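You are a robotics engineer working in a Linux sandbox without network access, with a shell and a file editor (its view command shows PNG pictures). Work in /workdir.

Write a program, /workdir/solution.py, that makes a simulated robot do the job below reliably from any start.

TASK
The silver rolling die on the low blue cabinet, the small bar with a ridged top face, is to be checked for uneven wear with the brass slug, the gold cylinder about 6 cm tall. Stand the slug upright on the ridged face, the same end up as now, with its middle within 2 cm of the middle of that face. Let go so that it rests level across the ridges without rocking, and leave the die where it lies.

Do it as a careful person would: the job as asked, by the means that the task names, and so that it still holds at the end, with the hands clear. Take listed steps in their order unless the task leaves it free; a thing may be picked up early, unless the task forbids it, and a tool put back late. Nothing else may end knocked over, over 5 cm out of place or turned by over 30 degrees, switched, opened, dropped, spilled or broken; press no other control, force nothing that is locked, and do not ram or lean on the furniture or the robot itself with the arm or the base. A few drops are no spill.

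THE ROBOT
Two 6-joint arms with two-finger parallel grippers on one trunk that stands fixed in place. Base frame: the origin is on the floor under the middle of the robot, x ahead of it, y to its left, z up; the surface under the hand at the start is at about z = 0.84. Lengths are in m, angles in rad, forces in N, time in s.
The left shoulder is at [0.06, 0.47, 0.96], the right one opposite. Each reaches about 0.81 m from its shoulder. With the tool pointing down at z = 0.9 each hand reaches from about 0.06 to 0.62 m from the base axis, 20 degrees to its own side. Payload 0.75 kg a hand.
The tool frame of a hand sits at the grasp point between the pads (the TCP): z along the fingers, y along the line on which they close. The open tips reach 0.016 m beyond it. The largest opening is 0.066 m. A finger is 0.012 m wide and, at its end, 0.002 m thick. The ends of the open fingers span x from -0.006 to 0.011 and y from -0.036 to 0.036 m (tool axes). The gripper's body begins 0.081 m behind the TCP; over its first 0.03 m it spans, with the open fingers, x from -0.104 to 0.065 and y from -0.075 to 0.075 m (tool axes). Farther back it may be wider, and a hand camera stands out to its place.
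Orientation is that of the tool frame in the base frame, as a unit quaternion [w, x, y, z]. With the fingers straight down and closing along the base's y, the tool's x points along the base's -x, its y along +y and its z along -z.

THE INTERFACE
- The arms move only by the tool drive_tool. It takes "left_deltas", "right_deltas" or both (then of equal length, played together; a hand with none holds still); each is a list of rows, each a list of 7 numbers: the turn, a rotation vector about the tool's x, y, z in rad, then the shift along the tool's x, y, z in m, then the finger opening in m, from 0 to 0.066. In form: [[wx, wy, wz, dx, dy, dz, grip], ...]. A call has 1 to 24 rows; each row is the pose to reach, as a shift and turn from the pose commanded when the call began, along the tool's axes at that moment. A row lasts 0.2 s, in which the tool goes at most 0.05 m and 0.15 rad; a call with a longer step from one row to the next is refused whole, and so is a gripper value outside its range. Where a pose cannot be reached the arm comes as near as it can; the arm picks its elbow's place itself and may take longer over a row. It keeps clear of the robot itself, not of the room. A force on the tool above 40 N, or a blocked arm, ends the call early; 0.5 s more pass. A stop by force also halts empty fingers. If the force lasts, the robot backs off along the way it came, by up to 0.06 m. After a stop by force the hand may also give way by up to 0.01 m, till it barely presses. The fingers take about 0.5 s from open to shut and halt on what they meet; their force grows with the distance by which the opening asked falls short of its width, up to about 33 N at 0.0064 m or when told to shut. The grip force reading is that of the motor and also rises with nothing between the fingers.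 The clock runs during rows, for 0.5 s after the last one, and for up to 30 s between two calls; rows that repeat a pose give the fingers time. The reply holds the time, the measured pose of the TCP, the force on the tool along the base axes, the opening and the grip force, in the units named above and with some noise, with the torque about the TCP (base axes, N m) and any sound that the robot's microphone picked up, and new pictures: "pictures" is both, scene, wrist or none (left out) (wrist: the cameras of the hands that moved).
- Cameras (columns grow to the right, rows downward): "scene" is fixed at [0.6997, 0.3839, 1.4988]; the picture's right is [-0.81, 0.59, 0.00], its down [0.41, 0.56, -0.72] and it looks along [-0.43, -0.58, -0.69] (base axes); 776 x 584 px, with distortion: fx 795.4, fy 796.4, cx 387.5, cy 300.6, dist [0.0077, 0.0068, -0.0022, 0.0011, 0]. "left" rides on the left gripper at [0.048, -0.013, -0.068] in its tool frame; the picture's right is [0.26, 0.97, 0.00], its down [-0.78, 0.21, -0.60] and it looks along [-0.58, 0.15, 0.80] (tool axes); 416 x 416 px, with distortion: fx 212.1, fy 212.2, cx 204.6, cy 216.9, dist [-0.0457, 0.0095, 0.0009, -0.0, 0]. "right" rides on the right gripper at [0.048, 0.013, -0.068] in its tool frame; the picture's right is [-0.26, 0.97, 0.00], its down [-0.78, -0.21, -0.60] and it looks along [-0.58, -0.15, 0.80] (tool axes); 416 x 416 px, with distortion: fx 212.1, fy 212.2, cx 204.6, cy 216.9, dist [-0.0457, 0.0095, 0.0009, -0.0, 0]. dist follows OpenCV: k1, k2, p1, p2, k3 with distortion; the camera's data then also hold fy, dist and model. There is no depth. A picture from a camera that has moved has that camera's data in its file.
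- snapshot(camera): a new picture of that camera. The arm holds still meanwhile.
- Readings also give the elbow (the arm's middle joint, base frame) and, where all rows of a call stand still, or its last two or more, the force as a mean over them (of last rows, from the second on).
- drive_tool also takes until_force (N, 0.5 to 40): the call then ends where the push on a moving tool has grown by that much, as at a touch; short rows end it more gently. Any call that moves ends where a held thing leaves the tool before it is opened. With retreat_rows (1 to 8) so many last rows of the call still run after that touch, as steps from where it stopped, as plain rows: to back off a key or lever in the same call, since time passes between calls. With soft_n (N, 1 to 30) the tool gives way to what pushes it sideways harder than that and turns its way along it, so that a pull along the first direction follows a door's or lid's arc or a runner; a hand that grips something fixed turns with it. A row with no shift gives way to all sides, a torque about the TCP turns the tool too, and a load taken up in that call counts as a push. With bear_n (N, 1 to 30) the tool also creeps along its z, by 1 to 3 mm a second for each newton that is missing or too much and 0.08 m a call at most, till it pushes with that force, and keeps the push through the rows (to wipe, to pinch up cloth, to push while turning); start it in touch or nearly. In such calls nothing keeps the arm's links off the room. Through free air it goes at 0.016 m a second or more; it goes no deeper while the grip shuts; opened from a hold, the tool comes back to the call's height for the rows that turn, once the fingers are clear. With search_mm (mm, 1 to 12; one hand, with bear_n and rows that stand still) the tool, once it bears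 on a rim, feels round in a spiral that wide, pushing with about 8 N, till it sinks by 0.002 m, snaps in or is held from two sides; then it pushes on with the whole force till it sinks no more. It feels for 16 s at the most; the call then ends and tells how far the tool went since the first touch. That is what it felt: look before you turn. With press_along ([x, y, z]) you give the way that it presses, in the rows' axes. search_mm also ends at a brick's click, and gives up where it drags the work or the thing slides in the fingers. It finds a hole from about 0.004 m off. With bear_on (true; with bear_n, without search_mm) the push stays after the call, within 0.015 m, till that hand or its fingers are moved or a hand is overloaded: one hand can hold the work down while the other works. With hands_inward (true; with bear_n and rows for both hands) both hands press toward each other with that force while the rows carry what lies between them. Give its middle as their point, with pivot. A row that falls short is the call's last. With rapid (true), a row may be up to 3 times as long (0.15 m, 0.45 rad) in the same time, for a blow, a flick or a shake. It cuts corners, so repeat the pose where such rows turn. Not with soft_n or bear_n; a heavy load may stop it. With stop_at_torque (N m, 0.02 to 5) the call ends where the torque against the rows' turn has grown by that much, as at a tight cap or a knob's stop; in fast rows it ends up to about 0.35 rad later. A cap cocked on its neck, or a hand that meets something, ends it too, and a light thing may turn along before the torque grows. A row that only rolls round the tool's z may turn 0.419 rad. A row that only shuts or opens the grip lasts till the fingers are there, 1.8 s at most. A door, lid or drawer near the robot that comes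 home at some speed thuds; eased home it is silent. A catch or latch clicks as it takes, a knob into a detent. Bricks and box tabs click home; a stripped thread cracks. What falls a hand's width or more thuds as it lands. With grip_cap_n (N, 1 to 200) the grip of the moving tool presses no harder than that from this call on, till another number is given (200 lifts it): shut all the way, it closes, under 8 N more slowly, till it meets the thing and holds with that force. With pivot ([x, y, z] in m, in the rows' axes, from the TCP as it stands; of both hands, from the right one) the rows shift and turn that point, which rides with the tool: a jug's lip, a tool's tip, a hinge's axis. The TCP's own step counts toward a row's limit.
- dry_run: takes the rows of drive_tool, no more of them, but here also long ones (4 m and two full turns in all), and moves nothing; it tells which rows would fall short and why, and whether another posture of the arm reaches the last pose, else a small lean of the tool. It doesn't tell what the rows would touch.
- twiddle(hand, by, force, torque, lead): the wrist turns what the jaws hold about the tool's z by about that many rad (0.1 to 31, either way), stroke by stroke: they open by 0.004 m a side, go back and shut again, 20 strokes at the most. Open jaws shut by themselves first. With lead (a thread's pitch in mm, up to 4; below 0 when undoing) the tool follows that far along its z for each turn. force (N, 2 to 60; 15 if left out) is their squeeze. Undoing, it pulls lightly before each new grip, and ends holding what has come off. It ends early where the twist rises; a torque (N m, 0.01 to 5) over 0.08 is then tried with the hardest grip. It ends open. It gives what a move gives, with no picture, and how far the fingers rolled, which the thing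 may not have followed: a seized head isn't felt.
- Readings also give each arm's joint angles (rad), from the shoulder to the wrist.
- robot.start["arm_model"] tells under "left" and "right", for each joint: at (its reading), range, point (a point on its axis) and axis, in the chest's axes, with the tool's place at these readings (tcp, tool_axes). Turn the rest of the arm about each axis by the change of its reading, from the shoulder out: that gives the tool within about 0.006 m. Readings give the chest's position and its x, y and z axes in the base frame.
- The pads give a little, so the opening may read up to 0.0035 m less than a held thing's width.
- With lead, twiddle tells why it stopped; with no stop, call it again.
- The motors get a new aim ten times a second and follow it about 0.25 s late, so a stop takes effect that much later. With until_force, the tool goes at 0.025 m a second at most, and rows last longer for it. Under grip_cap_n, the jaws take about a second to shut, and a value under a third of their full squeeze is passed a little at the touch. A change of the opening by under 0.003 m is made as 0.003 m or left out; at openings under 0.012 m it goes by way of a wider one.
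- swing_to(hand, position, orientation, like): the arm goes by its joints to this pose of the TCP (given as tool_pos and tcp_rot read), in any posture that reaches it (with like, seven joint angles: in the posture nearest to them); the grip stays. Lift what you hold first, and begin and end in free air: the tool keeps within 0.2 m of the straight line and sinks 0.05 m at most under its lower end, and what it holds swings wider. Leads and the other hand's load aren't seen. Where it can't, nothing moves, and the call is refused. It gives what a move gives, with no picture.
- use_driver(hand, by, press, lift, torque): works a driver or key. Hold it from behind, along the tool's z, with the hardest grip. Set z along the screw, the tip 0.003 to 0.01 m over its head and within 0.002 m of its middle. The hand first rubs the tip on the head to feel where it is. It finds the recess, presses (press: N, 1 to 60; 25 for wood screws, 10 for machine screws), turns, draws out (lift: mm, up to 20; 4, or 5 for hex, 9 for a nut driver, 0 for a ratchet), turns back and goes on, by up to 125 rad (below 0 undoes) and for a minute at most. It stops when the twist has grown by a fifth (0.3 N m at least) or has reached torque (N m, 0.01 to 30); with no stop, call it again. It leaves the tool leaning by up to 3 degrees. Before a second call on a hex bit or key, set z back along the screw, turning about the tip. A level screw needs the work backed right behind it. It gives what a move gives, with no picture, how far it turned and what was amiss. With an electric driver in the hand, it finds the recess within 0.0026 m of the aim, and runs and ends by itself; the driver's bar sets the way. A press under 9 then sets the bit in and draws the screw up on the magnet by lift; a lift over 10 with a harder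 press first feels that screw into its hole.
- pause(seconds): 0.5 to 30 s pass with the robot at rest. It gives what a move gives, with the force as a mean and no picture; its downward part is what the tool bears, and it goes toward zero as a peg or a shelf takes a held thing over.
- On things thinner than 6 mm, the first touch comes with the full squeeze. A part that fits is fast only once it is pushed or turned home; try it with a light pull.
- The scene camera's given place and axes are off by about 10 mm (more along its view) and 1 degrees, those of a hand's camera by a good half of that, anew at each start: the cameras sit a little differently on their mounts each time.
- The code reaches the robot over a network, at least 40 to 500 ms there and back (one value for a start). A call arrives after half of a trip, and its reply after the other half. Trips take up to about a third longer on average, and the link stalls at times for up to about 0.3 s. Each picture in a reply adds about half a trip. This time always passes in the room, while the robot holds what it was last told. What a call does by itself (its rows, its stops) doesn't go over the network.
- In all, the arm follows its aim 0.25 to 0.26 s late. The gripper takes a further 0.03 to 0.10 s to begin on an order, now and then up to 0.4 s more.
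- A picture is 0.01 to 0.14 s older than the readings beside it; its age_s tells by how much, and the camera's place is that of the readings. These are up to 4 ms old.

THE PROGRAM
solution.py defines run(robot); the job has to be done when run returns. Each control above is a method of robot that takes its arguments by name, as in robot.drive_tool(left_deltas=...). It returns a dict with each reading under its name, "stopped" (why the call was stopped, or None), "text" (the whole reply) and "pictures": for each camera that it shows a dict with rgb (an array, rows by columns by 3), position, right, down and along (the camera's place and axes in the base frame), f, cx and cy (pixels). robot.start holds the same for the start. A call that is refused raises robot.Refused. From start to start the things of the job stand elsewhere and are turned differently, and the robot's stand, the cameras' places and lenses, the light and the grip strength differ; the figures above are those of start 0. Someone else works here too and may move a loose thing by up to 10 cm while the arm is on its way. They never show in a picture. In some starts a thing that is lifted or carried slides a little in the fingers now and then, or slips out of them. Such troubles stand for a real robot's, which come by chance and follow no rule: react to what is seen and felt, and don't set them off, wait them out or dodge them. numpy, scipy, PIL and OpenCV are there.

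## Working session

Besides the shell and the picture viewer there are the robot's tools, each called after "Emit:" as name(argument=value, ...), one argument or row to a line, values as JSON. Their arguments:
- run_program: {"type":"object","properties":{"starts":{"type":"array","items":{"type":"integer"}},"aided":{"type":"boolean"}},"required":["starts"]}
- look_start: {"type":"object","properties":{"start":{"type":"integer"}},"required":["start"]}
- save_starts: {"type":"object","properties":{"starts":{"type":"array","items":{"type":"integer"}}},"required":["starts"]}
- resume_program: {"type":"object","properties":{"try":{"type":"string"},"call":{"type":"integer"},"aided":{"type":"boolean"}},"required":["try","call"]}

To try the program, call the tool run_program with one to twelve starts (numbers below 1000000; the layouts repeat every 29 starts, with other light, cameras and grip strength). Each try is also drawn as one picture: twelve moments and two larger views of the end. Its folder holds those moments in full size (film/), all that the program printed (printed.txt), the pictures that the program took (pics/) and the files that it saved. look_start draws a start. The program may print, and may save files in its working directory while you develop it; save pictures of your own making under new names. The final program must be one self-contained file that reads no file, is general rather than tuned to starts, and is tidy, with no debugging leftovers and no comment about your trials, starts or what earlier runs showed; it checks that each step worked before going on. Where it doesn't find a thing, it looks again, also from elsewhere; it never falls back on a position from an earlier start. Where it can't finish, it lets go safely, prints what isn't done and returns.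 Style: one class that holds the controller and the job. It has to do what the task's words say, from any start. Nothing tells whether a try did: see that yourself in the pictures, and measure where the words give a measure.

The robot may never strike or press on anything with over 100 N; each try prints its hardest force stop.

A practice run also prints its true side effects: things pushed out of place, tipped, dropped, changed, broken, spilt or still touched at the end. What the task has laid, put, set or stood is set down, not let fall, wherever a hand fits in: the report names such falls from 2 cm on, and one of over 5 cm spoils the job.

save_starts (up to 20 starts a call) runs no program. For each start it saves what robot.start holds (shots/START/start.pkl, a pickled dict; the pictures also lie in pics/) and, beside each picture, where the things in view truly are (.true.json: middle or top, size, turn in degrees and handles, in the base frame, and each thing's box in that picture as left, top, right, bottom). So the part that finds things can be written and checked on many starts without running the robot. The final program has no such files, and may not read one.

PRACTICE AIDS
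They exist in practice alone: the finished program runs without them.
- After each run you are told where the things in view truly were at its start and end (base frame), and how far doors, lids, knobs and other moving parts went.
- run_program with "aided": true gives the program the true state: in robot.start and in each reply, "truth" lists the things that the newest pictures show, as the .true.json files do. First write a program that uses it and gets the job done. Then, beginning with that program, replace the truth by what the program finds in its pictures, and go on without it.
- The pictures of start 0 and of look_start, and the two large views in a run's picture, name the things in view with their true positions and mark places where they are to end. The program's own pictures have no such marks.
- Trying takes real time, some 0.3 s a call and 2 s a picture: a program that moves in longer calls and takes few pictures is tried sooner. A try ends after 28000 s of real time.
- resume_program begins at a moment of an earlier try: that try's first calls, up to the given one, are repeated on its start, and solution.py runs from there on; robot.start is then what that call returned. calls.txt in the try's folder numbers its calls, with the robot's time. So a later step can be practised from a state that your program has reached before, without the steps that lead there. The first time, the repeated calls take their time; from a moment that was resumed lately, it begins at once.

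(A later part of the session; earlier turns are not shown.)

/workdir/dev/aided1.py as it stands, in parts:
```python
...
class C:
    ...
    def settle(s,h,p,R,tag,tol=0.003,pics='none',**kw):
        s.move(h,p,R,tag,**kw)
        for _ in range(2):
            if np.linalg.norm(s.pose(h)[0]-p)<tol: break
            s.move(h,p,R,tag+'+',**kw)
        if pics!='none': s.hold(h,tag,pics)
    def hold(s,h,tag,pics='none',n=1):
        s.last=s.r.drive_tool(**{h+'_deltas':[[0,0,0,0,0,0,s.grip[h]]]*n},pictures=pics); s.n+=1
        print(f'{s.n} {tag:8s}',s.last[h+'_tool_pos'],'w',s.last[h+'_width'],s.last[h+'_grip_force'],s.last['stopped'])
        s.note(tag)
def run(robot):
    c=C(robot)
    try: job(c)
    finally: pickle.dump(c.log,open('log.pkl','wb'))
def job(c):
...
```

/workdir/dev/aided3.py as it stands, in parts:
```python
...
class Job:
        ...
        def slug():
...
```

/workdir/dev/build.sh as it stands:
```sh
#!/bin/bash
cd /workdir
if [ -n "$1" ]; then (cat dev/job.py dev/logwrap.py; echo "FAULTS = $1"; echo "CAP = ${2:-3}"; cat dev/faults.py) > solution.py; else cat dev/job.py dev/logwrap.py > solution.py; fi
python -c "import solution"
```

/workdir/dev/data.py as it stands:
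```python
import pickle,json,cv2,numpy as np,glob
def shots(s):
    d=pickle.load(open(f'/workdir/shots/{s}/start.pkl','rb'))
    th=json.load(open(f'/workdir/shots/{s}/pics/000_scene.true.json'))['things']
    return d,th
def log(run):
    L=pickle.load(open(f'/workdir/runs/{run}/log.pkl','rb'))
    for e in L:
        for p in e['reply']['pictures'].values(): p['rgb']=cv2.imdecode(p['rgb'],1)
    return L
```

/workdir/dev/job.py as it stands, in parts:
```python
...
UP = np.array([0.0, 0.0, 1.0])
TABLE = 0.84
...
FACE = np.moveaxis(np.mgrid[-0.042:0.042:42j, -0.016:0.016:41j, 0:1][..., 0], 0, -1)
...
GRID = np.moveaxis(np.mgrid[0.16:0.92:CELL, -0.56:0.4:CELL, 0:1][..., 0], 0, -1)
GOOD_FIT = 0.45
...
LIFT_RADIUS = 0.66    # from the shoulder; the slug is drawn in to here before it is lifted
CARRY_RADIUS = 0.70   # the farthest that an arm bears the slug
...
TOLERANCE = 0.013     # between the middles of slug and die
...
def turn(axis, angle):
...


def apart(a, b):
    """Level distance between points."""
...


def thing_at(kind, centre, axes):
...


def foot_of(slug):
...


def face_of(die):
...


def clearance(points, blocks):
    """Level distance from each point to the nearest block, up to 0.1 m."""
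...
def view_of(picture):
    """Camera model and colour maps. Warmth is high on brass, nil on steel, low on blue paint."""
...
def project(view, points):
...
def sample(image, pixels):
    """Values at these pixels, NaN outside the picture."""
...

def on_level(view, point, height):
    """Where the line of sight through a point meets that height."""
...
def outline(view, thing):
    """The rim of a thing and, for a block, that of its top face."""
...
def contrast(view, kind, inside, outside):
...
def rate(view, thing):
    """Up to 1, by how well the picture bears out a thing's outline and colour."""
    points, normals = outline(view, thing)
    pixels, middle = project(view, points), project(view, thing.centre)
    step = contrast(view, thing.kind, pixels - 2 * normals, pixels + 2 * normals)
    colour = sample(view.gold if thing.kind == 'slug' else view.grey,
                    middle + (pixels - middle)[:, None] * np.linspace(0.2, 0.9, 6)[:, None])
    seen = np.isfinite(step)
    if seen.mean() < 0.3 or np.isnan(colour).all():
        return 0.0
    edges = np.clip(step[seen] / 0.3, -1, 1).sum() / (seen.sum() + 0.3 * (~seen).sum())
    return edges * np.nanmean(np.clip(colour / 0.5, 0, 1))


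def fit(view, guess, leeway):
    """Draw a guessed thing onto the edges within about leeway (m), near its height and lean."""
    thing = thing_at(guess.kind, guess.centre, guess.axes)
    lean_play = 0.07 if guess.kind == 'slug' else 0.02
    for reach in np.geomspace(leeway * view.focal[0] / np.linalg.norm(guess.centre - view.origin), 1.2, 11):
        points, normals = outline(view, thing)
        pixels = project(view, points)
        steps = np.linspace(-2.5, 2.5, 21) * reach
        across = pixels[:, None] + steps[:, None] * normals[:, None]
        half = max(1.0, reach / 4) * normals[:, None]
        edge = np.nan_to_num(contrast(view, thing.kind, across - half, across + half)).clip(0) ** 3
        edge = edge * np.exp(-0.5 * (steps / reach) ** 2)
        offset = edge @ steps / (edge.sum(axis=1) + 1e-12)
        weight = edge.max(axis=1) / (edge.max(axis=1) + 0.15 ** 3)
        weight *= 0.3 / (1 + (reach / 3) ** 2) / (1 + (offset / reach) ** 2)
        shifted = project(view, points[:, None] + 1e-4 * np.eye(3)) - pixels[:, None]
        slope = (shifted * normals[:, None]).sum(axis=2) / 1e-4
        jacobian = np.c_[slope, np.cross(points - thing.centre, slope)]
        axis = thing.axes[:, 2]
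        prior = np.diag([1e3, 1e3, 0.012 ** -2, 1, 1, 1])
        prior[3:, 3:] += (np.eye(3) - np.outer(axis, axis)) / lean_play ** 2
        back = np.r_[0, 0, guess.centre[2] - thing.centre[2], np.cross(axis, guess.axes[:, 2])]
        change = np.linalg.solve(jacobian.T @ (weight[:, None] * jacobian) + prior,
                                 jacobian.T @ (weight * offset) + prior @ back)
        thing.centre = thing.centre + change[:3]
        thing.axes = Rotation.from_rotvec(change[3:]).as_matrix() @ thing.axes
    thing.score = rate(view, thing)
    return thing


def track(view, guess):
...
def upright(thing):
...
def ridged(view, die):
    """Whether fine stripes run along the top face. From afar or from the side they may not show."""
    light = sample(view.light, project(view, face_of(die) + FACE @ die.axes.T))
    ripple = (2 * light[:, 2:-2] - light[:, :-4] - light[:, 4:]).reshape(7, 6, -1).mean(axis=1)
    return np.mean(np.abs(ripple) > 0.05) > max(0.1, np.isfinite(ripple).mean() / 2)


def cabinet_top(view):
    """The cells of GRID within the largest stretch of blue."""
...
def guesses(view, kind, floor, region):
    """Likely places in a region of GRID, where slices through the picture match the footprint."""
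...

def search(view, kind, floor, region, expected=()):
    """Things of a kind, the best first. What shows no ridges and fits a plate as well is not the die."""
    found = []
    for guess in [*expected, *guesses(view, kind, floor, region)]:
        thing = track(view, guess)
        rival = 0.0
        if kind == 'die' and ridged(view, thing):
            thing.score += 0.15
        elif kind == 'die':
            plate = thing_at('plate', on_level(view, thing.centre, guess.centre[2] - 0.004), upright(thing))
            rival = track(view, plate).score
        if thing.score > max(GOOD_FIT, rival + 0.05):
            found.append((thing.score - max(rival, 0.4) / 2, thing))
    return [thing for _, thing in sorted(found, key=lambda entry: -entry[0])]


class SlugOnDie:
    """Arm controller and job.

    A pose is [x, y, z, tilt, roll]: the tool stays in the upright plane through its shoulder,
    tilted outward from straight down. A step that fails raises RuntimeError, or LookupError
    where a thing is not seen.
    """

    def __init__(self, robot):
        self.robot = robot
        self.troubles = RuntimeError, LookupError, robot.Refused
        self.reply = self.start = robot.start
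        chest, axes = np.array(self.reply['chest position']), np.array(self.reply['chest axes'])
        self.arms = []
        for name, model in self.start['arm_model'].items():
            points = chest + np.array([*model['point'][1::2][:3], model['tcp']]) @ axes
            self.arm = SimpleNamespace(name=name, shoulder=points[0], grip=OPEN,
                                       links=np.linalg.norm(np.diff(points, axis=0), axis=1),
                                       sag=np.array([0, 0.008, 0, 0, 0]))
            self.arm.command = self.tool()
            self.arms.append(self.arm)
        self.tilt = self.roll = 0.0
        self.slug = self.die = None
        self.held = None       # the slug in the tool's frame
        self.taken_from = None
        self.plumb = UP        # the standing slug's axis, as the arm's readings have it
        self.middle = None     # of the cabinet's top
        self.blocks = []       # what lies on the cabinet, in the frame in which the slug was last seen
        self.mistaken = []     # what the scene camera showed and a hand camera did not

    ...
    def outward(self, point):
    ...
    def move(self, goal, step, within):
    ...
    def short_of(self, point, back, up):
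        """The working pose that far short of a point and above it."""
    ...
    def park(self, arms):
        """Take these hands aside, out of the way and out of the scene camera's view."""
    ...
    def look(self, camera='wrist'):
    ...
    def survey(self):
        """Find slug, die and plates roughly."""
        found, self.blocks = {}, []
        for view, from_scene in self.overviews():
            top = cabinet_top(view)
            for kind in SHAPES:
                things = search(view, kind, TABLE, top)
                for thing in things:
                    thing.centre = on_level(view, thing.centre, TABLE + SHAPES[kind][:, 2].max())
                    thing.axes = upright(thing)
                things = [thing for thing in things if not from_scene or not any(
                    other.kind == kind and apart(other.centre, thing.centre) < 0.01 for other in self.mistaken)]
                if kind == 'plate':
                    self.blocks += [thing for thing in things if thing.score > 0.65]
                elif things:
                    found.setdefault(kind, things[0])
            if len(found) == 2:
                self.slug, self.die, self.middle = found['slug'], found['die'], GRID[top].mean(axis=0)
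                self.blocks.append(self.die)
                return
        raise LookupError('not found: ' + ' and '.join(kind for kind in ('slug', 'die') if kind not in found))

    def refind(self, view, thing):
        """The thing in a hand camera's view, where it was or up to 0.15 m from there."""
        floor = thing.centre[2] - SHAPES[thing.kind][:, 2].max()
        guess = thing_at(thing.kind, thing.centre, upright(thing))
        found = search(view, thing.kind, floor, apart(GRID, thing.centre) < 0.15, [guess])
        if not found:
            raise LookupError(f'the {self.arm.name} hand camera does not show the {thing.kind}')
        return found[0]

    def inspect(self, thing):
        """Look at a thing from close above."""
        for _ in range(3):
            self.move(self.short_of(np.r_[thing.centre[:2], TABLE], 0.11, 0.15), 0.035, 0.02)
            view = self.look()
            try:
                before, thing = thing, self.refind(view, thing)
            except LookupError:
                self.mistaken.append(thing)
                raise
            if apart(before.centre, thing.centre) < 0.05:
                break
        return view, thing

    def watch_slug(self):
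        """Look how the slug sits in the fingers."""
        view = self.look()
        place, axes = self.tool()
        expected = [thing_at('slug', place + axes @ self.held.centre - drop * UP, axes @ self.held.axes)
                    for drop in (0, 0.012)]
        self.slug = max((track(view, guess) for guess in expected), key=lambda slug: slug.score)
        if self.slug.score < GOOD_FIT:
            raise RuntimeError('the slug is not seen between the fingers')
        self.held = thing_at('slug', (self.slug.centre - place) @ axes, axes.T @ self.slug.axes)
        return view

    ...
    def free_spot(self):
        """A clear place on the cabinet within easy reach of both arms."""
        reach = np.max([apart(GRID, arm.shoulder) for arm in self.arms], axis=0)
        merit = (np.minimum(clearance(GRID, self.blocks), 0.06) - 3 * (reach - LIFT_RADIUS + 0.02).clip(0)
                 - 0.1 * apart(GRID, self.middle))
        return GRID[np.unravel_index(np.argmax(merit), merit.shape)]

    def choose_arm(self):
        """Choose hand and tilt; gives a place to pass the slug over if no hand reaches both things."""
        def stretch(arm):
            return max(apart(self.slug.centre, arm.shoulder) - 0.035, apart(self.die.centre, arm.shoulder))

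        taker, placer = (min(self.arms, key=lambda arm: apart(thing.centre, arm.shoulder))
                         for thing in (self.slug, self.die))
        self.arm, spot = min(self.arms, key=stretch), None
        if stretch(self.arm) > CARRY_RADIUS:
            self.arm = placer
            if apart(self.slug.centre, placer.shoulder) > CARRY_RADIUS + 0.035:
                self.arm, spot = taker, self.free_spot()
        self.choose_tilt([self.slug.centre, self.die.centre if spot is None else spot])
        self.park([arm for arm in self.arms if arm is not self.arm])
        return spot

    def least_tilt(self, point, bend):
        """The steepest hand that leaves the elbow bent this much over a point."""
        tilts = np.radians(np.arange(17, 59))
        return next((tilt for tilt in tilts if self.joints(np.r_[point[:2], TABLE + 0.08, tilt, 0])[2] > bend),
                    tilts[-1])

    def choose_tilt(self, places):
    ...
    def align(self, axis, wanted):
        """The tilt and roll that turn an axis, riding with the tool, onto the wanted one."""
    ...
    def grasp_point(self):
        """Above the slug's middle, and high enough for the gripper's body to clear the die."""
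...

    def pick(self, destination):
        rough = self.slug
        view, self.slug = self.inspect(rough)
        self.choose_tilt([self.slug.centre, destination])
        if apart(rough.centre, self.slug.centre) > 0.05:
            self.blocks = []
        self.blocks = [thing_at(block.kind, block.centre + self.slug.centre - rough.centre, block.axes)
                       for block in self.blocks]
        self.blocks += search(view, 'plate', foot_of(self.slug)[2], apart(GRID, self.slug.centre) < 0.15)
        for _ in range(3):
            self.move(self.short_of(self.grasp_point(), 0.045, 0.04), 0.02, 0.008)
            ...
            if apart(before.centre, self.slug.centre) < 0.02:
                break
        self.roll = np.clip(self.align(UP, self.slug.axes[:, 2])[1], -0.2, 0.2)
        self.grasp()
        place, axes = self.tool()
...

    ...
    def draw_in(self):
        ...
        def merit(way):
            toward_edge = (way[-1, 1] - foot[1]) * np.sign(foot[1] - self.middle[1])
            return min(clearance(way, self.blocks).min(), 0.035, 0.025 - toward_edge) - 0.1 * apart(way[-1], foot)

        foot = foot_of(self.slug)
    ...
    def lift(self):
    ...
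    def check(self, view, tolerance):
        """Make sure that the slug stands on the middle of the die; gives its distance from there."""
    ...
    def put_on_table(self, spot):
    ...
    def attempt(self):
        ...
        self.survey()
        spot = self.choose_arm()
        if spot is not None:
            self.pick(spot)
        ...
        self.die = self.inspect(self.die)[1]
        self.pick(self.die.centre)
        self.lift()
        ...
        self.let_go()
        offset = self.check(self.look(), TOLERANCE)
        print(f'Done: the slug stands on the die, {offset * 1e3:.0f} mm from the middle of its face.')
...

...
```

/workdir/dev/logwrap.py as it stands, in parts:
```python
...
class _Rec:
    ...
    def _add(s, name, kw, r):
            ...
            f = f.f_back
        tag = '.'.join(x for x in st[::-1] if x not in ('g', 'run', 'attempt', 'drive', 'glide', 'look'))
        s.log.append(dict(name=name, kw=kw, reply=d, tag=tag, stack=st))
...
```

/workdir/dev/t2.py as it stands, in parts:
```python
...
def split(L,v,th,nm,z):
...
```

```bash
cd /workdir && sed -n 383,412p dev/job.py; cat runs/016_start7777/out.txt | cut -c1-170
```

```text
    def short_of(self, point, back, up):
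        """The working pose that far short of a point and above it."""
        return np.r_[point - back * self.outward(point) + up * UP, self.tilt, self.roll]

    def park(self, arms):
        """Take these hands aside, out of the way and out of the scene camera's view."""
        working = self.arm
        for self.arm in arms:
            if abs(self.pose()[1]) < 0.4:
                self.move(np.r_[self.arm.shoulder + [0.25, 0, 0.14], 0, 0], 0.04, 0.03)
        self.arm = working

    # Looking

    def look(self, camera='wrist'):
        self.drive([self.arm.command], camera)
        return view_of(self.reply['pictures'][self.arm.name if camera == 'wrist' else camera])

    def overviews(self):
        """Views of the whole cabinet top, and whether they are the scene camera's."""
        if self.reply is self.start:
            yield view_of(self.reply['pictures']['scene']), True
        self.park(self.arms)
        yield self.look('scene'), True
        for self.arm in self.arms:
            for ahead, aside in ((0.3, 0.2), (0.42, 0.3)):
                self.move(np.array([ahead, np.sign(self.arm.shoulder[1]) * aside, 1.1, 0.35, 0]), 0.04, 0.03)
                yield self.look(), False
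            self.park([self.arm])
#0 0.0  
     saw slug [ 688 -148  870] lean [0. 0.] yaw 44 score 0.95 
     saw die [460 -49 851] lean [0. 0.] yaw 5 score 1.13 
#1 3.5 choose_arm.park.move l w66.0 F6 err [-1 -1  1] r0.250 t0/0
#2 7.2 inspect.move r w66.0 F8 err [-1 -1  2] r0.471 t53/0
#3 8.0 inspect r w66.0 F8 
     saw die [555 120 808] lean [0.5 0.8] yaw 66 score 0.48 
#4 10.4 inspect.move r w66.0 F22 err [-3 -1 -8] r0.660 t53/0
#5 11.2 inspect r w66.0 F23 
Starting over: the right hand camera does not show the die.
#6 15.9 survey.overviews.park.move r w66.0 F9 err [2 0 4] r0.250 t0/0
#7 16.7 survey.overviews r w66.0 F10 
     saw slug [ 688 -148  870] lean [0. 0.] yaw 105 score 0.96 
     saw die [460 -49 851] lean [0. 0.] yaw 5 score 1.13 
#8 21.3 inspect.move r w66.0 F14 err [1 2 5] r0.471 t53/0
#9 22.1 inspect r w66.0 F13 
Starting over: the right hand camera does not show the die.
#10 26.3 survey.overviews.park.move r w66.0 F16 err [ 3 -2  3] r0.250 t0/0
#11 27.1 survey.overviews r w66.0 F16 
#12 30.8 survey.overviews.move l w66.0 F13 err [-1  4  3] r0.361 t20/0
#13 31.6 survey.overviews l w66.0 F13 
     saw slug [ 688 -148  870] lean [0. 0.] yaw 70 score 0.96 
     saw die [464 -34 851] lean [0. 0.] yaw 5 score 0.89 
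#14 35.7 choose_arm.park.move l w66.0 F14 err [2 1 0] r0.250 t0/0
#15 39.1 inspect.move r w66.0 F14 err [ 0  0 -2] r0.485 t53/0
#16 39.9 inspect r w66.0 F13 
     saw die [483 -30 855] lean [ 0.4 -1.7] yaw 2 score 0.76 
#17 42.5 pick.inspect.move r w66.0 F19 err [ 2  3 -3] r0.595 t53/0
#18 43.3 pick.inspect r w66.0 F18 
     saw slug [ 712 -129  873] lean [ 3.2 -1.9] yaw 75 score 0.99 
#19 45.5 pick.move r w66.0 F22 err [-2  2 -3] r0.692 t58/0
#20 46.3 pick r w66.0 F21 
     saw slug [ 703 -132  874] lean [ 2.  -2.3] yaw 104 score 0.98 
#21 48.5 pick.grasp.move r w66.0 F30 err [-1  1 -2] r0.729 t58/4
#22 49.3 pick.grasp r w66.0 F28 
#23 51.2 pick.grasp.set_grip r w25.4 F9
#24 52.0 pick.watch_slug r w25.4 F10 
     saw slug [ 702 -137  874] lean [-0.9 -3.4] yaw 114 score 0.93 [15.7 -5.9  2.8]
#25 56.0 lift.draw_in r w25.4 F28 err [-1  1  2] r0.666 t58/4
#26 56.8 lift.draw_in.watch_slug r w25.4 F28 
     saw slug [ 623 -126  876] lean [-0.7 -2.8] yaw 66 score 0.98 [15.3 -5.9  2.8]
#27 58.3 lift.move r w25.4 F14 err [ 0  2 -1] r0.666 t58/4
#28 59.1 lift.watch_slug r w25.4 F14 
     saw slug [ 623 -125  914] lean [-0.6 -2.7] yaw 134 score 0.99 [15.2 -6.2  2.6]
#29 62.2 centre_over_die.carry.move r w25.4 F23 err [0 0 6] r0.590 t58/4
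#30 63.2 centre_over_die.carry.move r w25.4 F19 err [ 0  0 -1] r0.590 t58/4
#31 64.0 centre_over_die.watch_slug r w25.4 F17 
     saw slug [465 -50 912] lean [ 1.3 -2.4] yaw 164 score 0.97 [15.6 -6.1  2.5]
     saw die [469 -35 858] lean [0.3 0. ] yaw 3 score 0.61 
#32 65.5 centre_over_die.carry.move r w25.4 F19 err [ 0  0 -1] r0.604 t58/4
#33 66.3 centre_over_die.watch_slug r w25.4 F17 
     saw slug [470 -36 908] lean [ 0.6 -2.4] yaw 125 score 0.99 [15.8 -6.1  2.6]
     saw die [472 -34 857] lean [ 0.3 -0. ] yaw 3 score 0.60 
#34 67.7 set_down.move r w25.4 F18 err [ 2 -2  0] r0.606 t58/4
#35 69.5 set_down r w25.4 F8 err [2 1 9] r0.606 t58/4
#36 70.3 watch_slug r w25.4 F8 
     saw slug [474 -34 896] lean [ 1.7 -2.6] yaw 165 score 0.98 [16.2 -5.9  2.5]
     saw slug [474 -34 896] lean [ 1.4 -2.4] yaw -78 score 0.97 
     saw die [468 -34 857] lean [ 0.2 -0. ] yaw 3 score 0.62 
#37 71.8 let_go r w25.4 F1
#38 73.4 let_go.set_grip r w65.4 F2
#39 75.6 let_go.move r w65.4 F18 err [1 0 2] r0.558 t59/4
#40 77.0 let_go.move r w65.4 F17 err [0 0 2] r0.498 t59/4
#41 77.8  r w65.4 F17 
     saw slug [477 -29 897] lean [4.  0.5] yaw -104 score 0.98 
     saw die [471 -33 862] lean [-0.1 -0.2] yaw 2 score 0.60 
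Done: the slug stands on the die, 2 mm from the middle of its face.
```

```bash
cd /workdir && python dev/pic.py 016_start7777:0,3,9,16,18,20,31,41
```

```text
(no output)
```

View /workdir/dev/s.png

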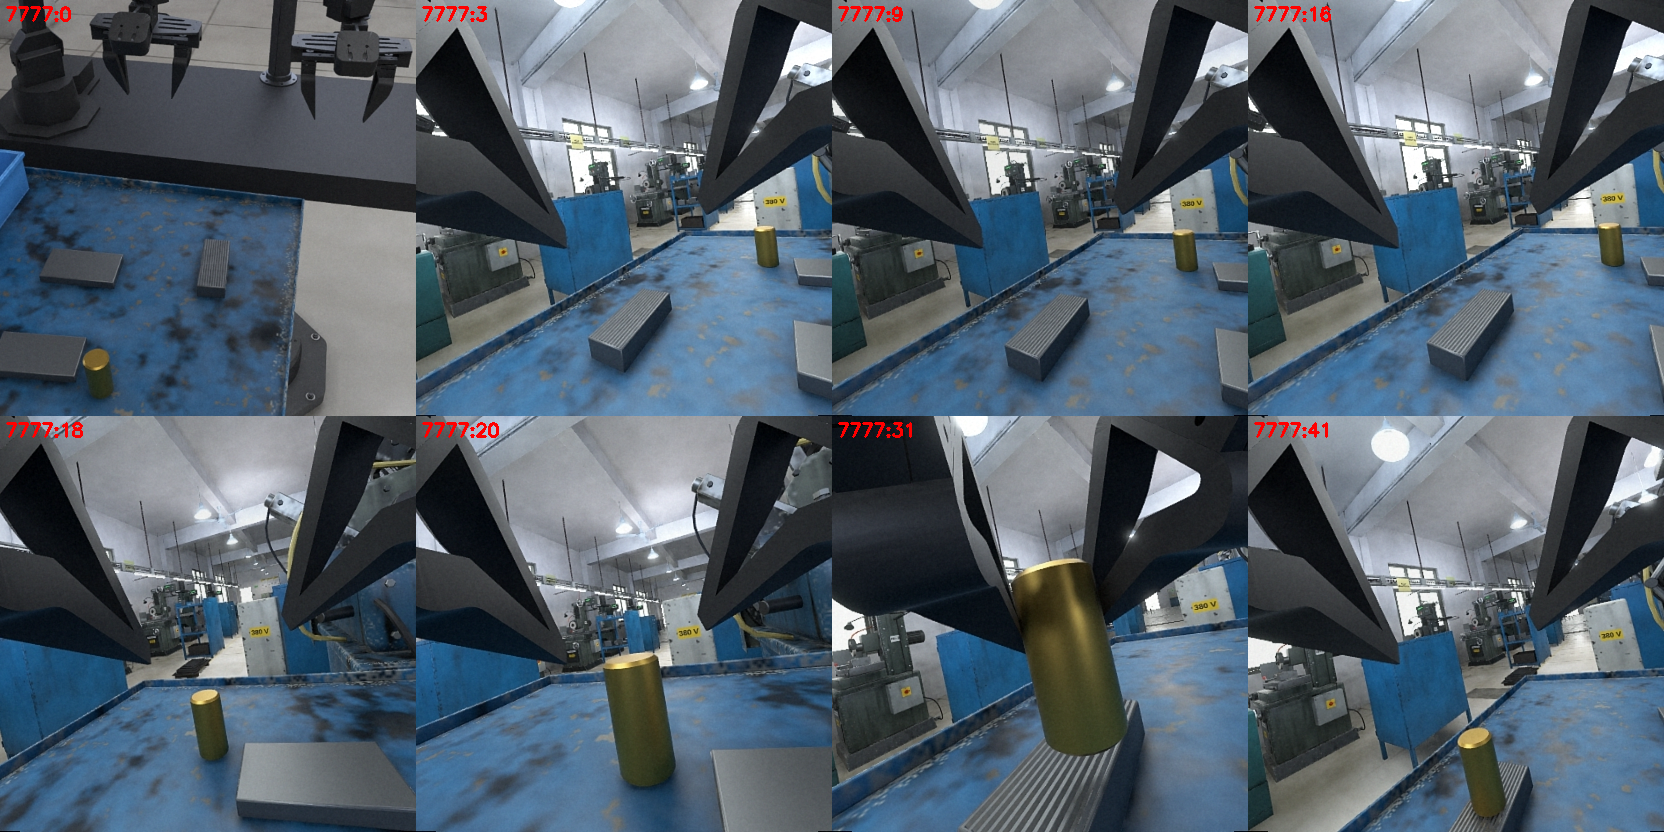

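```bash
cd /workdir && cp dev/job.py dev/job_v3.py && python - <<'EOF'
s=open('dev/job.py').read()
def rep(a,b):
    global s
    assert s.count(a)==1,(s.count(a),a)
    s=s.replace(a,b)

rep("""    thing.score = rate(view, thing)
    return thing
""","""    thing.score = rate(view, thing) * np.exp(-0.5 * ((thing.centre[2] - guess.centre[2]) / 0.05) ** 2)
    return thing
""")
rep("""    light = sample(view.light, project(view, face_of(die) + FACE @ die.axes.T))
    ripple = (2""","""    pixels = project(view, face_of(die) + FACE @ die.axes.T)
    if apart(pixels[:, 0], pixels[:, -1]).mean() < 22:
        return False
    light = sample(view.light, pixels)
    ripple = (2""")
a=s.index("def search(view"); b=s.index("class SlugOnDie")
s=s[:a]+'''def search(view, kind, floor, region, expected=None):
    """Things of a kind, the best first. What shows no ridges and fits a plate better is not the die."""
    found = []
    for guess in guesses(view, kind, floor, region) + ([expected] if expected else []):
        thing = track(view, guess)
        rival = 0.0
        if kind == 'die' and ridged(view, thing):
            thing.score += 0.15
        elif kind == 'die':
            plate = thing_at('plate', on_level(view, thing.centre, guess.centre[2] - 0.004), upright(thing))
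            rival = max(0.5, track(view, plate).score)
        if thing.score > max(GOOD_FIT, rival):
            astray = apart(thing.centre, expected.centre) if expected else 0.0
            found.append((thing.score - max(rival, 0.4) / 2 - astray, thing))
    return [thing for _, thing in sorted(found, key=lambda entry: -entry[0])]


'''+s[b:]
rep("apart(GRID, thing.centre) < 0.15, [guess])","apart(GRID, thing.centre) < 0.15, guess)")
open('dev/job.py','w').write(s)
EOF
cat > dev/t21.py <<'EOF'
# end-to-end die search on logged pictures
import sys,cv2,numpy as np,os,pickle
sys.path.insert(0,'/workdir/dev')
from data import *
from job import *
truth={s:[t for t in shots(s)[1] if t['name']=='rolling die'][0] for s in range(29)}
rng=np.random.default_rng(0); R=[]
def one(v,region,exp,c,tag,run):
    f=search(v,'die',TABLE,region,exp)
    ok=[apart(on_level(v,t.centre,.851),c)<(0.065 if tag=='scene' else 0.04) for t in f]
    R.append((tag,bool(ok) and ok[0],f[0].score if f else 0,bool(f) and ridged(v,f[0]),not all(ok)))
    if not(ok and ok[0]): print(run,tag,[(round(t.score,2),int(1e3*apart(on_level(v,t.centre,.851),c))) for t in f],flush=True)
part=int(sys.argv[1])
for run in sorted(os.listdir('runs'))[part::2]:
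    if run[:3] not in sys.argv[2].split(','): continue
    L=pickle.load(open(f'runs/{run}/log.pkl','rb')); T=truth[int(run[9:])%29]; c=np.array(T['centre']); seen=set()
    for i,e in enumerate(L):
        tag=e['tag'] if i else 'scene'
        tag={'inspect':'inspect','':'final','scene':'scene','check':'final','survey.overviews':'lookout'}.get(tag,'over' if 'centre_over' in tag else None)
        for cam,p in e['reply']['pictures'].items():
            if tag is None or tag in seen or (tag=='scene')!=(cam=='scene'): continue
            seen.add(tag); p['rgb']=cv2.imdecode(p['rgb'],1); v=view_of(p)
            g=thing_at('die',c+np.r_[rng.normal(0,0.02 if tag=='inspect' else 0.006,2),0],turn('z',np.radians(T['yaw'])))
            if tag in('scene','lookout'): one(v,cabinet_top(v),None,c,tag,run)
            else: one(v,apart(GRID,g.centre)<0.15,g,c,tag,run)
for s in range(part,40,2):
    d,th=shots(s); v=view_of(d['pictures']['scene']); one(v,cabinet_top(v),None,np.array(truth[s%29]['centre']),'scene','shot%d'%s)
for tag in ('scene','inspect','over','final','lookout'):
    r=[x for x in R if x[0]==tag]
    if r: print(tag,len(r),'ok',sum(x[1] for x in r),'lowest',np.sort([x[2] for x in r if x[1]])[:5].round(2),'ridged',sum(x[3] for x in r),'others',sum(x[4] for x in r))
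EOF
export OMP_NUM_THREADS=1 OPENBLAS_NUM_THREADS=1; (python dev/t21.py 0 011,012,013,014,016 > /tmp/a.txt 2>&1 & python dev/t21.py 1 011,012,013,014,016 > /tmp/b.txt 2>&1; wait); cat /tmp/a.txt /tmp/b.txt
```

```text
scene 42 ok 42 lowest [0.89 0.89 0.91 0.91 0.91] ridged 16 others 20
inspect 22 ok 22 lowest [0.76 0.85 0.85 0.87 0.92] ridged 1 others 5
over 21 ok 21 lowest [0.48 0.54 0.59 0.85 0.85] ridged 18 others 2
final 21 ok 21 lowest [0.59 0.75 0.84 0.84 0.87] ridged 7 others 8
lookout 2 ok 2 lowest [0.87 0.98] ridged 0 others 1
scene 42 ok 42 lowest [0.68 0.85 0.88 0.89 0.89] ridged 11 others 22
inspect 22 ok 22 lowest [0.76 0.91 0.91 0.91 0.91] ridged 2 others 6
over 22 ok 22 lowest [0.57 0.8  0.81 0.83 0.84] ridged 14 others 2
final 21 ok 21 lowest [0.68 0.73 0.81 0.81 0.82] ridged 4 others 5
```

```bash
cd /workdir && grep -H "saw die" runs/01[1-6]*/out.txt | awk '{s=$NF; if (s+0<0.72) print $1, s}' | awk '{a[$1]=a[$1]" "$2} END{for(k in a) print k, a[k]}' | sort
```

```text
runs/012_start104/out.txt:  0.55 0.71
runs/012_start105/out.txt:  0.66 0.67 0.65 0.65 0.65
runs/012_start108/out.txt:  0.70
runs/013_start104/out.txt:  0.70 0.66
runs/013_start105/out.txt:  0.65 0.65 0.67
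runs/013_start116/out.txt:  0.60 0.59 0.55 0.60 0.55 0.52 0.54 0.48 0.70 0.69
runs/013_start121/out.txt:  0.61 0.57 0.63 0.69
runs/013_start123/out.txt:  0.71
runs/016_start120945/out.txt:  0.67
runs/016_start7777/out.txt:  0.48 0.61 0.60 0.62 0.60
```

```bash
cd /workdir && for r in 013_start116 012_start105 013_start121 012_start104; do grep -B2 "saw die" runs/$r/out.txt | grep -E "^#|saw die" | cut -c1-100; done
```

```text
#0 0.0  
     saw die [408 -91 851] lean [0. 0.] yaw 100 score 0.95 
#2 7.6 inspect.move l w66.1 F7 err [-1  2 -1] r0.551 t44/0
#3 8.5 inspect l w66.1 F7 
     saw die [ 420 -110  838] lean [-1.6 -0.8] yaw 94 score 0.97 
#17 32.0 centre_over_die.watch_slug l w22.7 F20 
     saw die [ 413 -109  846] lean [-3.5 -1.9] yaw 94 score 0.77 
#19 34.8 centre_over_die.watch_slug l w22.0 F21 
     saw die [ 414 -102  849] lean [-3.  -1.1] yaw 93 score 0.60 
#21 37.5 centre_over_die.watch_slug l w22.0 F23 
     saw die [ 418 -107  844] lean [-1.2 -1. ] yaw 92 score 0.59 
#23 40.1 centre_over_die.watch_slug l w22.0 F21 
     saw die [ 417 -103  846] lean [-0.7 -0.2] yaw 92 score 0.55 
#25 42.5 centre_over_die.watch_slug l w22.0 F28 
     saw die [ 418 -108  843] lean [-1.1 -0.9] yaw 92 score 0.60 
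#27 45.0 centre_over_die.watch_slug l w22.0 F23 
     saw die [ 420 -111  842] lean [-1.2 -0.8] yaw 90 score 0.55 
#29 47.7 centre_over_die.watch_slug l w22.0 F24 
     saw die [ 420 -106  844] lean [-0.7  0.2] yaw 90 score 0.52 
#31 50.0 centre_over_die.watch_slug l w22.0 F27 
     saw die [ 419 -107  843] lean [-0.8  0.1] yaw 91 score 0.54 
     saw die [ 418 -104  845] lean [-0.7  0.1] yaw 90 score 0.48 
#43 73.5 survey.overviews l w66.1 F6 
     saw die [408 -91 851] lean [0. 0.] yaw 101 score 0.95 
#44 78.3 inspect.move l w66.1 F14 err [-1  1  4] r0.551 t38/0
#45 79.2 inspect l w66.1 F15 
     saw die [ 421 -108  838] lean [-1.5 -0.6] yaw 94 score 0.96 
#59 101.0 centre_over_die.watch_slug l w23.4 F15 
     saw die [ 414 -107  843] lean [-2.2 -1.5] yaw 94 score 0.81 
#61 103.8 centre_over_die.watch_slug l w23.4 F24 
     saw die [ 416 -106  845] lean [-3.5 -2.3] yaw 95 score 0.70 
     saw die [ 415 -106  846] lean [-3.9 -2.5] yaw 95 score 0.69 
#69 116.3  l w66.1 F15 
     saw die [ 422 -109  840] lean [-1.5 -0.4] yaw 93 score 0.86 
#0 0.0  slug [587 -86 870] t0 die [352 -67 851] t0
     saw die [322 -61 851] lean [0. 0.] yaw 4 score 0.99 
#2 7.2 inspect.move r w66.0 F14 err [ 0 -1  2] r0.375 t35/0
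#3 8.0 inspect r w66.0 F13 slug [587 -86 870] t0 die [352 -67 851] t0
     saw die [347 -65 852] lean [-0.4 -0.6] yaw 5 score 0.91 
#16 28.1 centre_over_die.watch_slug r w28.9 F12 slug [335 -88 911] t1 die [352 -67 851] t0
     saw die [346 -65 854] lean [-0.4 -1.3] yaw 5 score 0.66 
#28 49.3 survey.overviews r w65.9 F7 slug [589 -84 870] t0 die [352 -67 851] t0
     saw die [322 -61 851] lean [0. 0.] yaw 4 score 0.99 
#29 53.8 inspect.move r w65.9 F6 err [1 0 0] r0.375 t35/0
#30 54.6 inspect r w65.9 F6 slug [589 -84 870] t0 die [352 -67 851] t0
     saw die [347 -65 852] lean [-0.5 -0.7] yaw 5 score 0.90 
#45 76.1 centre_over_die.watch_slug r w29.3 F15 slug [335 -89 910] t0 die [352 -67 851] t0
     saw die [346 -65 854] lean [-0.3 -1.2] yaw 5 score 0.67 
#57 97.1 survey.overviews r w66.0 F8 slug [591 -81 870] t0 die [352 -67 851] t0
     saw die [322 -61 851] lean [0. 0.] yaw 4 score 0.99 
#58 101.8 inspect.move r w66.0 F5 err [ 2 -2  2] r0.375 t35/0
#59 102.7 inspect r w66.0 F7 slug [591 -81 870] t0 die [352 -67 851] t0
     saw die [347 -65 851] lean [-0.5 -0.6] yaw 5 score 0.90 
#82 141.7 survey.overviews r w65.8 F8 slug [593 -77 870] t0 die [352 -67 851] t0
     saw die [322 -61 851] lean [0. 0.] yaw 4 score 0.99 
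#83 146.2 inspect.move r w65.8 F7 err [1 0 2] r0.375 t35/0
#84 147.0 inspect r w65.8 F7 slug [593 -77 870] t0 die [352 -67 851] t0
     saw die [347 -65 852] lean [-0.4 -0.6] yaw 5 score 0.90 
#107 186.3 survey.overviews r w65.9 F9 slug [595 -74 870] t0 die [352 -67 851] t0
     saw die [322 -61 851] lean [0. 0.] yaw 4 score 0.99 
#108 191.0 inspect.move r w65.9 F7 err [0 1 2] r0.375 t35/0
#109 191.8 inspect r w65.9 F7 slug [595 -74 870] t0 die [352 -67 851] t0
     saw die [347 -65 851] lean [-0.5 -0.6] yaw 5 score 0.90 
#122 212.2 centre_over_die.watch_slug r w29.0 F15 slug [333 -88 910] t1 die [352 -67 851] t0
     saw die [346 -65 854] lean [-0.4 -1.3] yaw 5 score 0.65 
#134 233.4 survey.overviews r w65.8 F8 slug [598 -73 870] t0 die [352 -67 851] t0
     saw die [322 -61 851] lean [0. 0.] yaw 4 score 0.99 
#135 237.8 inspect.move r w65.8 F5 err [ 1 -1  0] r0.375 t36/0
#136 238.7 inspect r w65.8 F6 slug [598 -73 870] t0 die [352 -67 851] t0
     saw die [347 -65 852] lean [-0.5 -0.6] yaw 5 score 0.90 
#151 260.6 centre_over_die.watch_slug r w28.9 F15 slug [335 -88 910] t0 die [352 -67 851] t0
     saw die [346 -65 854] lean [-0.3 -1.4] yaw 5 score 0.65 
#153 263.2 centre_over_die.watch_slug r w28.9 F13 slug [352 -68 901] t1 die [352 -67 851] t0
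     saw die [346 -66 854] lean [ 0.1 -0.7] yaw 6 score 0.65 
#160 273.0 check r w65.8 F14 slug [352 -67 892] t0 die [352 -67 851] t0
     saw die [346 -65 852] lean [-0.2 -0.8] yaw 5 score 0.82 
#0 0.0  
     saw die [477 -46 851] lean [0. 0.] yaw 6 score 0.99 
#2 7.5 inspect.move r w66.0 F8 err [-1  0  1] r0.485 t58/0
#3 8.4 inspect r w66.0 F8 
     saw die [472 -22 853] lean [ 0.2 -2. ] yaw 1 score 0.97 
#17 32.7 centre_over_die.watch_slug r w25.6 F23 
     saw die [464 -25 855] lean [ 0.7 -2. ] yaw 3 score 0.61 
#19 35.4 centre_over_die.watch_slug r w25.6 F19 
     saw die [465 -25 854] lean [ 0.7 -2.6] yaw 2 score 0.57 
     saw die [466 -24 854] lean [ 1.2 -3.3] yaw 2 score 0.63 
#27 47.5  r w65.6 F16 
     saw die [465 -23 855] lean [ 0.1 -1. ] yaw 2 score 0.69 
#0 0.0  slug [387 -76 870] t0 die [391  27 851] t0
     saw die [390  14 851] lean [0. 0.] yaw 74 score 0.92 
#2 7.3 inspect.move r w66.0 F7 err [-1 -2  1] r0.476 t35/0
#3 8.2 inspect r w66.0 F6 slug [387 -76 870] t0 die [391  27 851] t0
     saw die [388  19 841] lean [-0.3  0.5] yaw 75 score 0.87 
#17 27.6 centre_over_die.watch_slug r w28.8 F18 slug [378   3 903] t1 die [391  27 851] t0
     saw die [385  21 846] lean [-0.9  0.3] yaw 76 score 0.78 
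#19 30.1 centre_over_die.watch_slug r w28.8 F20 slug [389  25 899] t1 die [391  27 851] t0
     saw die [345 123 841] lean [0.2 0.3] yaw 90 score 0.55 
#31 53.0 survey.overviews r w66.0 F11 slug [390 -74 870] t0 die [391  27 851] t0
     saw die [390  14 851] lean [0. 0.] yaw 74 score 0.91 
#32 57.4 inspect.move r w66.0 F13 err [ 2  0 -2] r0.476 t35/0
#33 58.3 inspect r w66.0 F13 slug [390 -74 870] t0 die [391  27 851] t0
     saw die [388  20 841] lean [-0.4  0.4] yaw 75 score 0.86 
#47 78.0 centre_over_die.watch_slug r w28.8 F17 slug [377   4 907] t1 die [391  27 851] t0
     saw die [385  21 845] lean [-0.9  0.7] yaw 76 score 0.80 
#49 80.5 centre_over_die.watch_slug r w28.8 F18 slug [391  25 897] t1 die [391  27 851] t0
     saw die [384  20 846] lean [-0.3  0.9] yaw 76 score 0.71 
#56 91.1 check r w66.0 F16 slug [391  27 892] t0 die [391  27 851] t0
     saw die [388  19 842] lean [-0.6 -0.1] yaw 76 score 0.80 
```

```bash
cd /workdir && cat > dev/t22.py <<'EOF'
import sys,cv2,numpy as np
sys.path.insert(0,'/workdir/dev')
from data import *
from job import *
truth={s:[t for t in shots(s)[1] if t['name']=='rolling die'][0] for s in range(29)}
ims=[];gs=[]
for a in sys.argv[1:]:
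    run,n=a.split(':'); L=log(run); e=L[int(n)]; T=truth[int(run[9:])%29]
    p=list(e['reply']['pictures'].values())[0]; v=view_of(p)
    g=thing_at('die',np.array(T['centre']),turn('z',np.radians(T['yaw'])))
    f=search(v,'die',TABLE,apart(GRID,g.centre)<0.15,g); t=f[0] if f else track(v,g)
    pts,nr=outline(v,t); px=project(v,pts); st=contrast(v,'die',px-2*nr,px+2*nr)
    im=p['rgb'][:,:,::-1].copy(); gg=cv2.cvtColor((np.nan_to_num(v.grey,nan=0)*230).astype(np.uint8),8)
    for q,s_ in zip(px,st):
        if np.isfinite(s_): cv2.circle(im,tuple(np.round(q).astype(int)),2,(0,255,0) if s_>0.2 else (0,0,255),-1)
    im=im[::-1,::-1].copy(); cv2.putText(im,'%s %.2f R%d seen %.2f'%(a[9:],t.score,ridged(v,t),np.isfinite(st).mean()),(5,20),0,0.6,(0,0,255),2)
    ims.append(im); gs.append(gg[::-1,::-1])
cv2.imwrite('/workdir/dev/s.png',np.vstack([np.hstack(ims),np.hstack(gs)]))
EOF
python dev/t22.py 013_start116:29 012_start105:153 013_start121:19 016_start7777:33
```

```text
(no output)
```

View /workdir/dev/s.png

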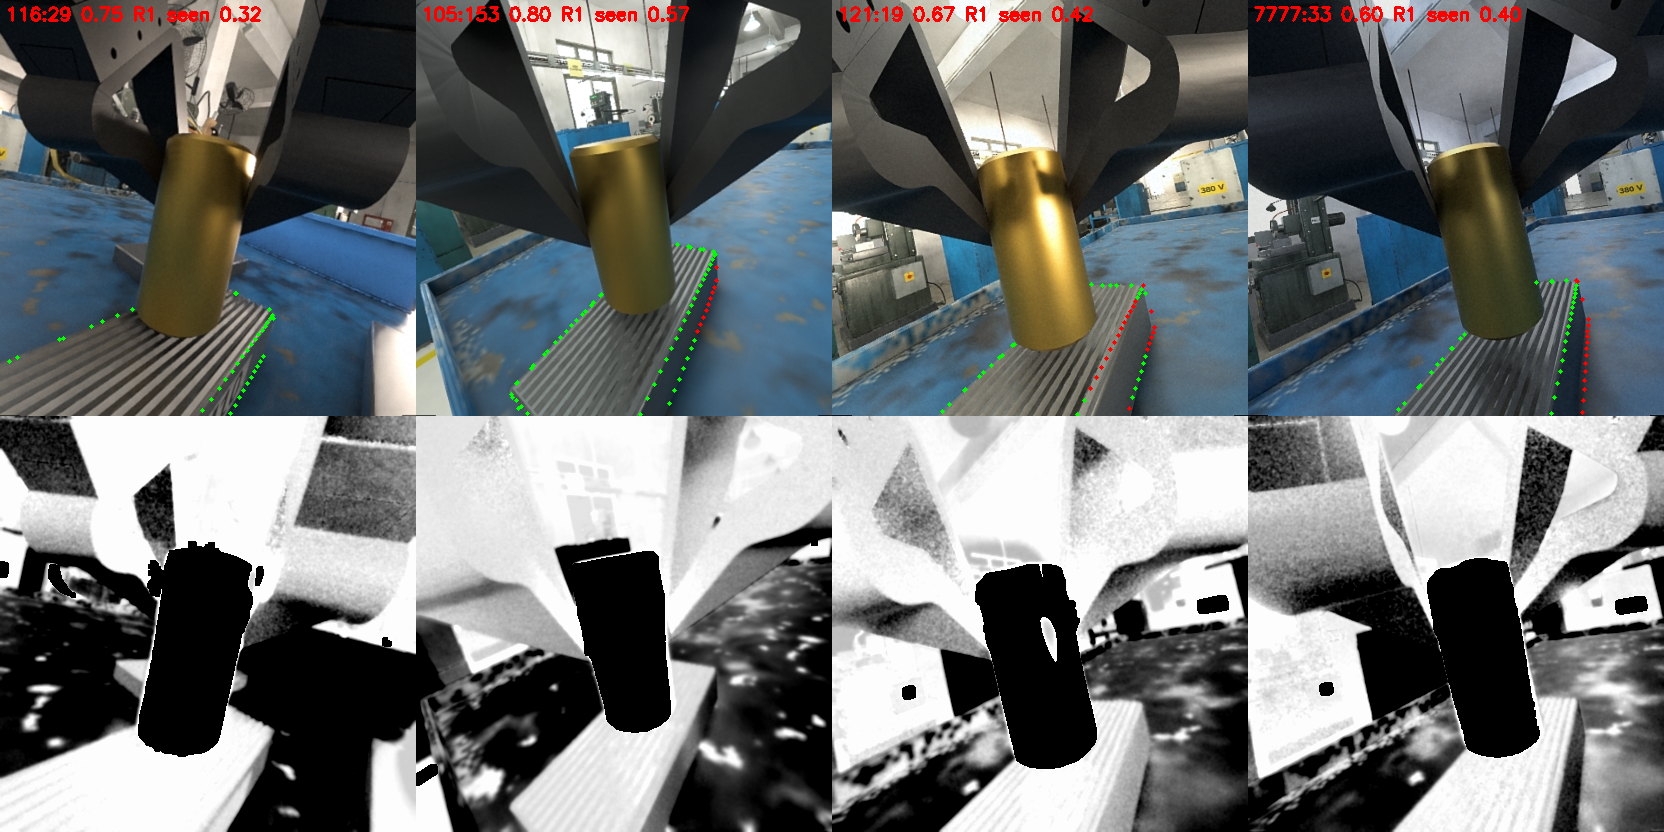

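```bash
cd /workdir && python - <<'EOF'
s=open('dev/job.py').read()
def rep(a,b):
    global s
    assert s.count(a)==1,(s.count(a),a)
    s=s.replace(a,b)
def between(a,b,new):
    global s
    i=s.index(a); j=s.index(b,i); s=s[:i]+new+s[j:]
rep("thing.score += 0.15","thing.score += 0.25")
rep("if seen.mean() < 0.3 or","if seen.mean() < 0.25 or")
rep("        self.blocks = []       # what lies on the cabinet, in the frame in which the slug was last seen\n",
    "        self.plates = []       # the other things that lie on the cabinet\n")
rep("found, self.blocks = {}, []","found, self.plates = {}, []")
rep("self.blocks += [thing for thing in things if thing.score > 0.65]","self.plates += [thing for thing in things if thing.score > 0.65]")
rep("                self.blocks.append(self.die)\n","")
between("    def inspect(self, thing):","    def watch_slug",'''    def look_at(self, point):
        """The hand camera's view of a place, from close above."""
        self.choose_tilt([point - 0.11 * self.outward(point)])
        self.move(self.short_of(np.r_[point[:2], TABLE], 0.11, 0.15), 0.035, 0.02)
        return self.look()

    def inspect(self, thing):
        """Go and see where a roughly known thing is."""
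        for _ in range(3):
            view = self.look_at(thing.centre)
            try:
                before, thing = thing, self.refind(view, thing)
            except LookupError:
                self.mistaken.append(thing)
                raise
            if apart(before.centre, thing.centre) < 0.05:
                break
        return view, thing

    def look_closer(self, at_die):
        """Correct the rough places with the hand camera."""
        if at_die:
            self.die = self.inspect(self.die)[1]
        rough = self.slug
        view, self.slug = self.inspect(rough)
        if apart(rough.centre, self.slug.centre) < 0.07:
            for block in self.plates + ([] if at_die else [self.die]):
                block.centre = block.centre + self.slug.centre - rough.centre
        self.plates += search(view, 'plate', foot_of(self.slug)[2], apart(GRID, self.slug.centre) < 0.15)

''')
rep("""        merit = (np.minimum(clearance(GRID, self.blocks), 0.06) - 3 * (reach - LIFT_RADIUS + 0.02).clip(0)
                 - 0.1 * apart(GRID, self.middle))
""","""        room = np.minimum(clearance(GRID, [self.die, *self.plates]), 0.06)
        merit = room - 3 * (reach - LIFT_RADIUS + 0.02).clip(0) - 0.1 * apart(GRID, self.middle)
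""")
between("    def choose_arm(self):","    def least_tilt",'''    def stretch(self, arm):
        """How far out the job takes an arm. A slug that stands far out can be drawn in."""
        return max(apart(self.slug.centre, arm.shoulder) - 0.035, apart(self.die.centre, arm.shoulder))

    def choose_arm(self):
        """Choose the hand that takes the slug; False if it can only pass it over to the other one."""
        taker, placer = (min(self.arms, key=lambda arm: apart(thing.centre, arm.shoulder))
                         for thing in (self.slug, self.die))
        self.arm, direct = min(self.arms, key=self.stretch), True
        if self.stretch(self.arm) > CARRY_RADIUS:
            self.arm = placer if apart(self.slug.centre, placer.shoulder) < CARRY_RADIUS + 0.035 else taker
            direct = self.arm is placer
        self.park([arm for arm in self.arms if arm is not self.arm])
        return direct

''')
between("    def pick(self, destination):","        for _ in range(3):\n            self.move(self.short_of(self.grasp_point(), 0.045",'''    def pick(self, destination):
        self.choose_tilt([self.slug.centre, destination])
''')
rep("""                break
        self.roll = np.clip(self.align(UP""","""                break
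        if self.slug.score < 0.7 or self.slug.centre[2] < TABLE + 0.003:
            raise RuntimeError('the slug does not stand upright')
        self.roll = np.clip(self.align(UP""")
rep("""            return min(clearance(way, self.blocks).min(), 0.035, 0.025 - toward_edge) - 0.1 * apart(way[-1], foot)
""","""            room = clearance(way, [self.die, *self.plates]).min()
            return min(room, 0.035, 0.025 - toward_edge) - 0.1 * apart(way[-1], foot)
""")
between("        spot = self.choose_arm()\n","        self.pick(self.die.centre)",'''        for _ in range(2):
            direct = self.choose_arm()
            self.look_closer(at_die=direct)
            if not direct or self.stretch(self.arm) < CARRY_RADIUS:
                break
        if not direct:
            spot = self.free_spot()
            self.pick(spot)
            self.lift()
            self.put_on_table(np.r_[spot[:2], self.taken_from[2]])
            return False
''')
rep("offset = self.check(self.look(), TOLERANCE)","offset = self.check(self.look_at(self.slug.centre), TOLERANCE)")
open('dev/job.py','w').write(s)
EOF
grep -n blocks dev/job.py; sed -i "s/'drive', 'glide', 'look')/'drive', 'glide', 'look', 'look_closer')/" dev/logwrap.py; dev/build.sh
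```

```text
65:def clearance(points, blocks):
68:    for block in blocks:
```

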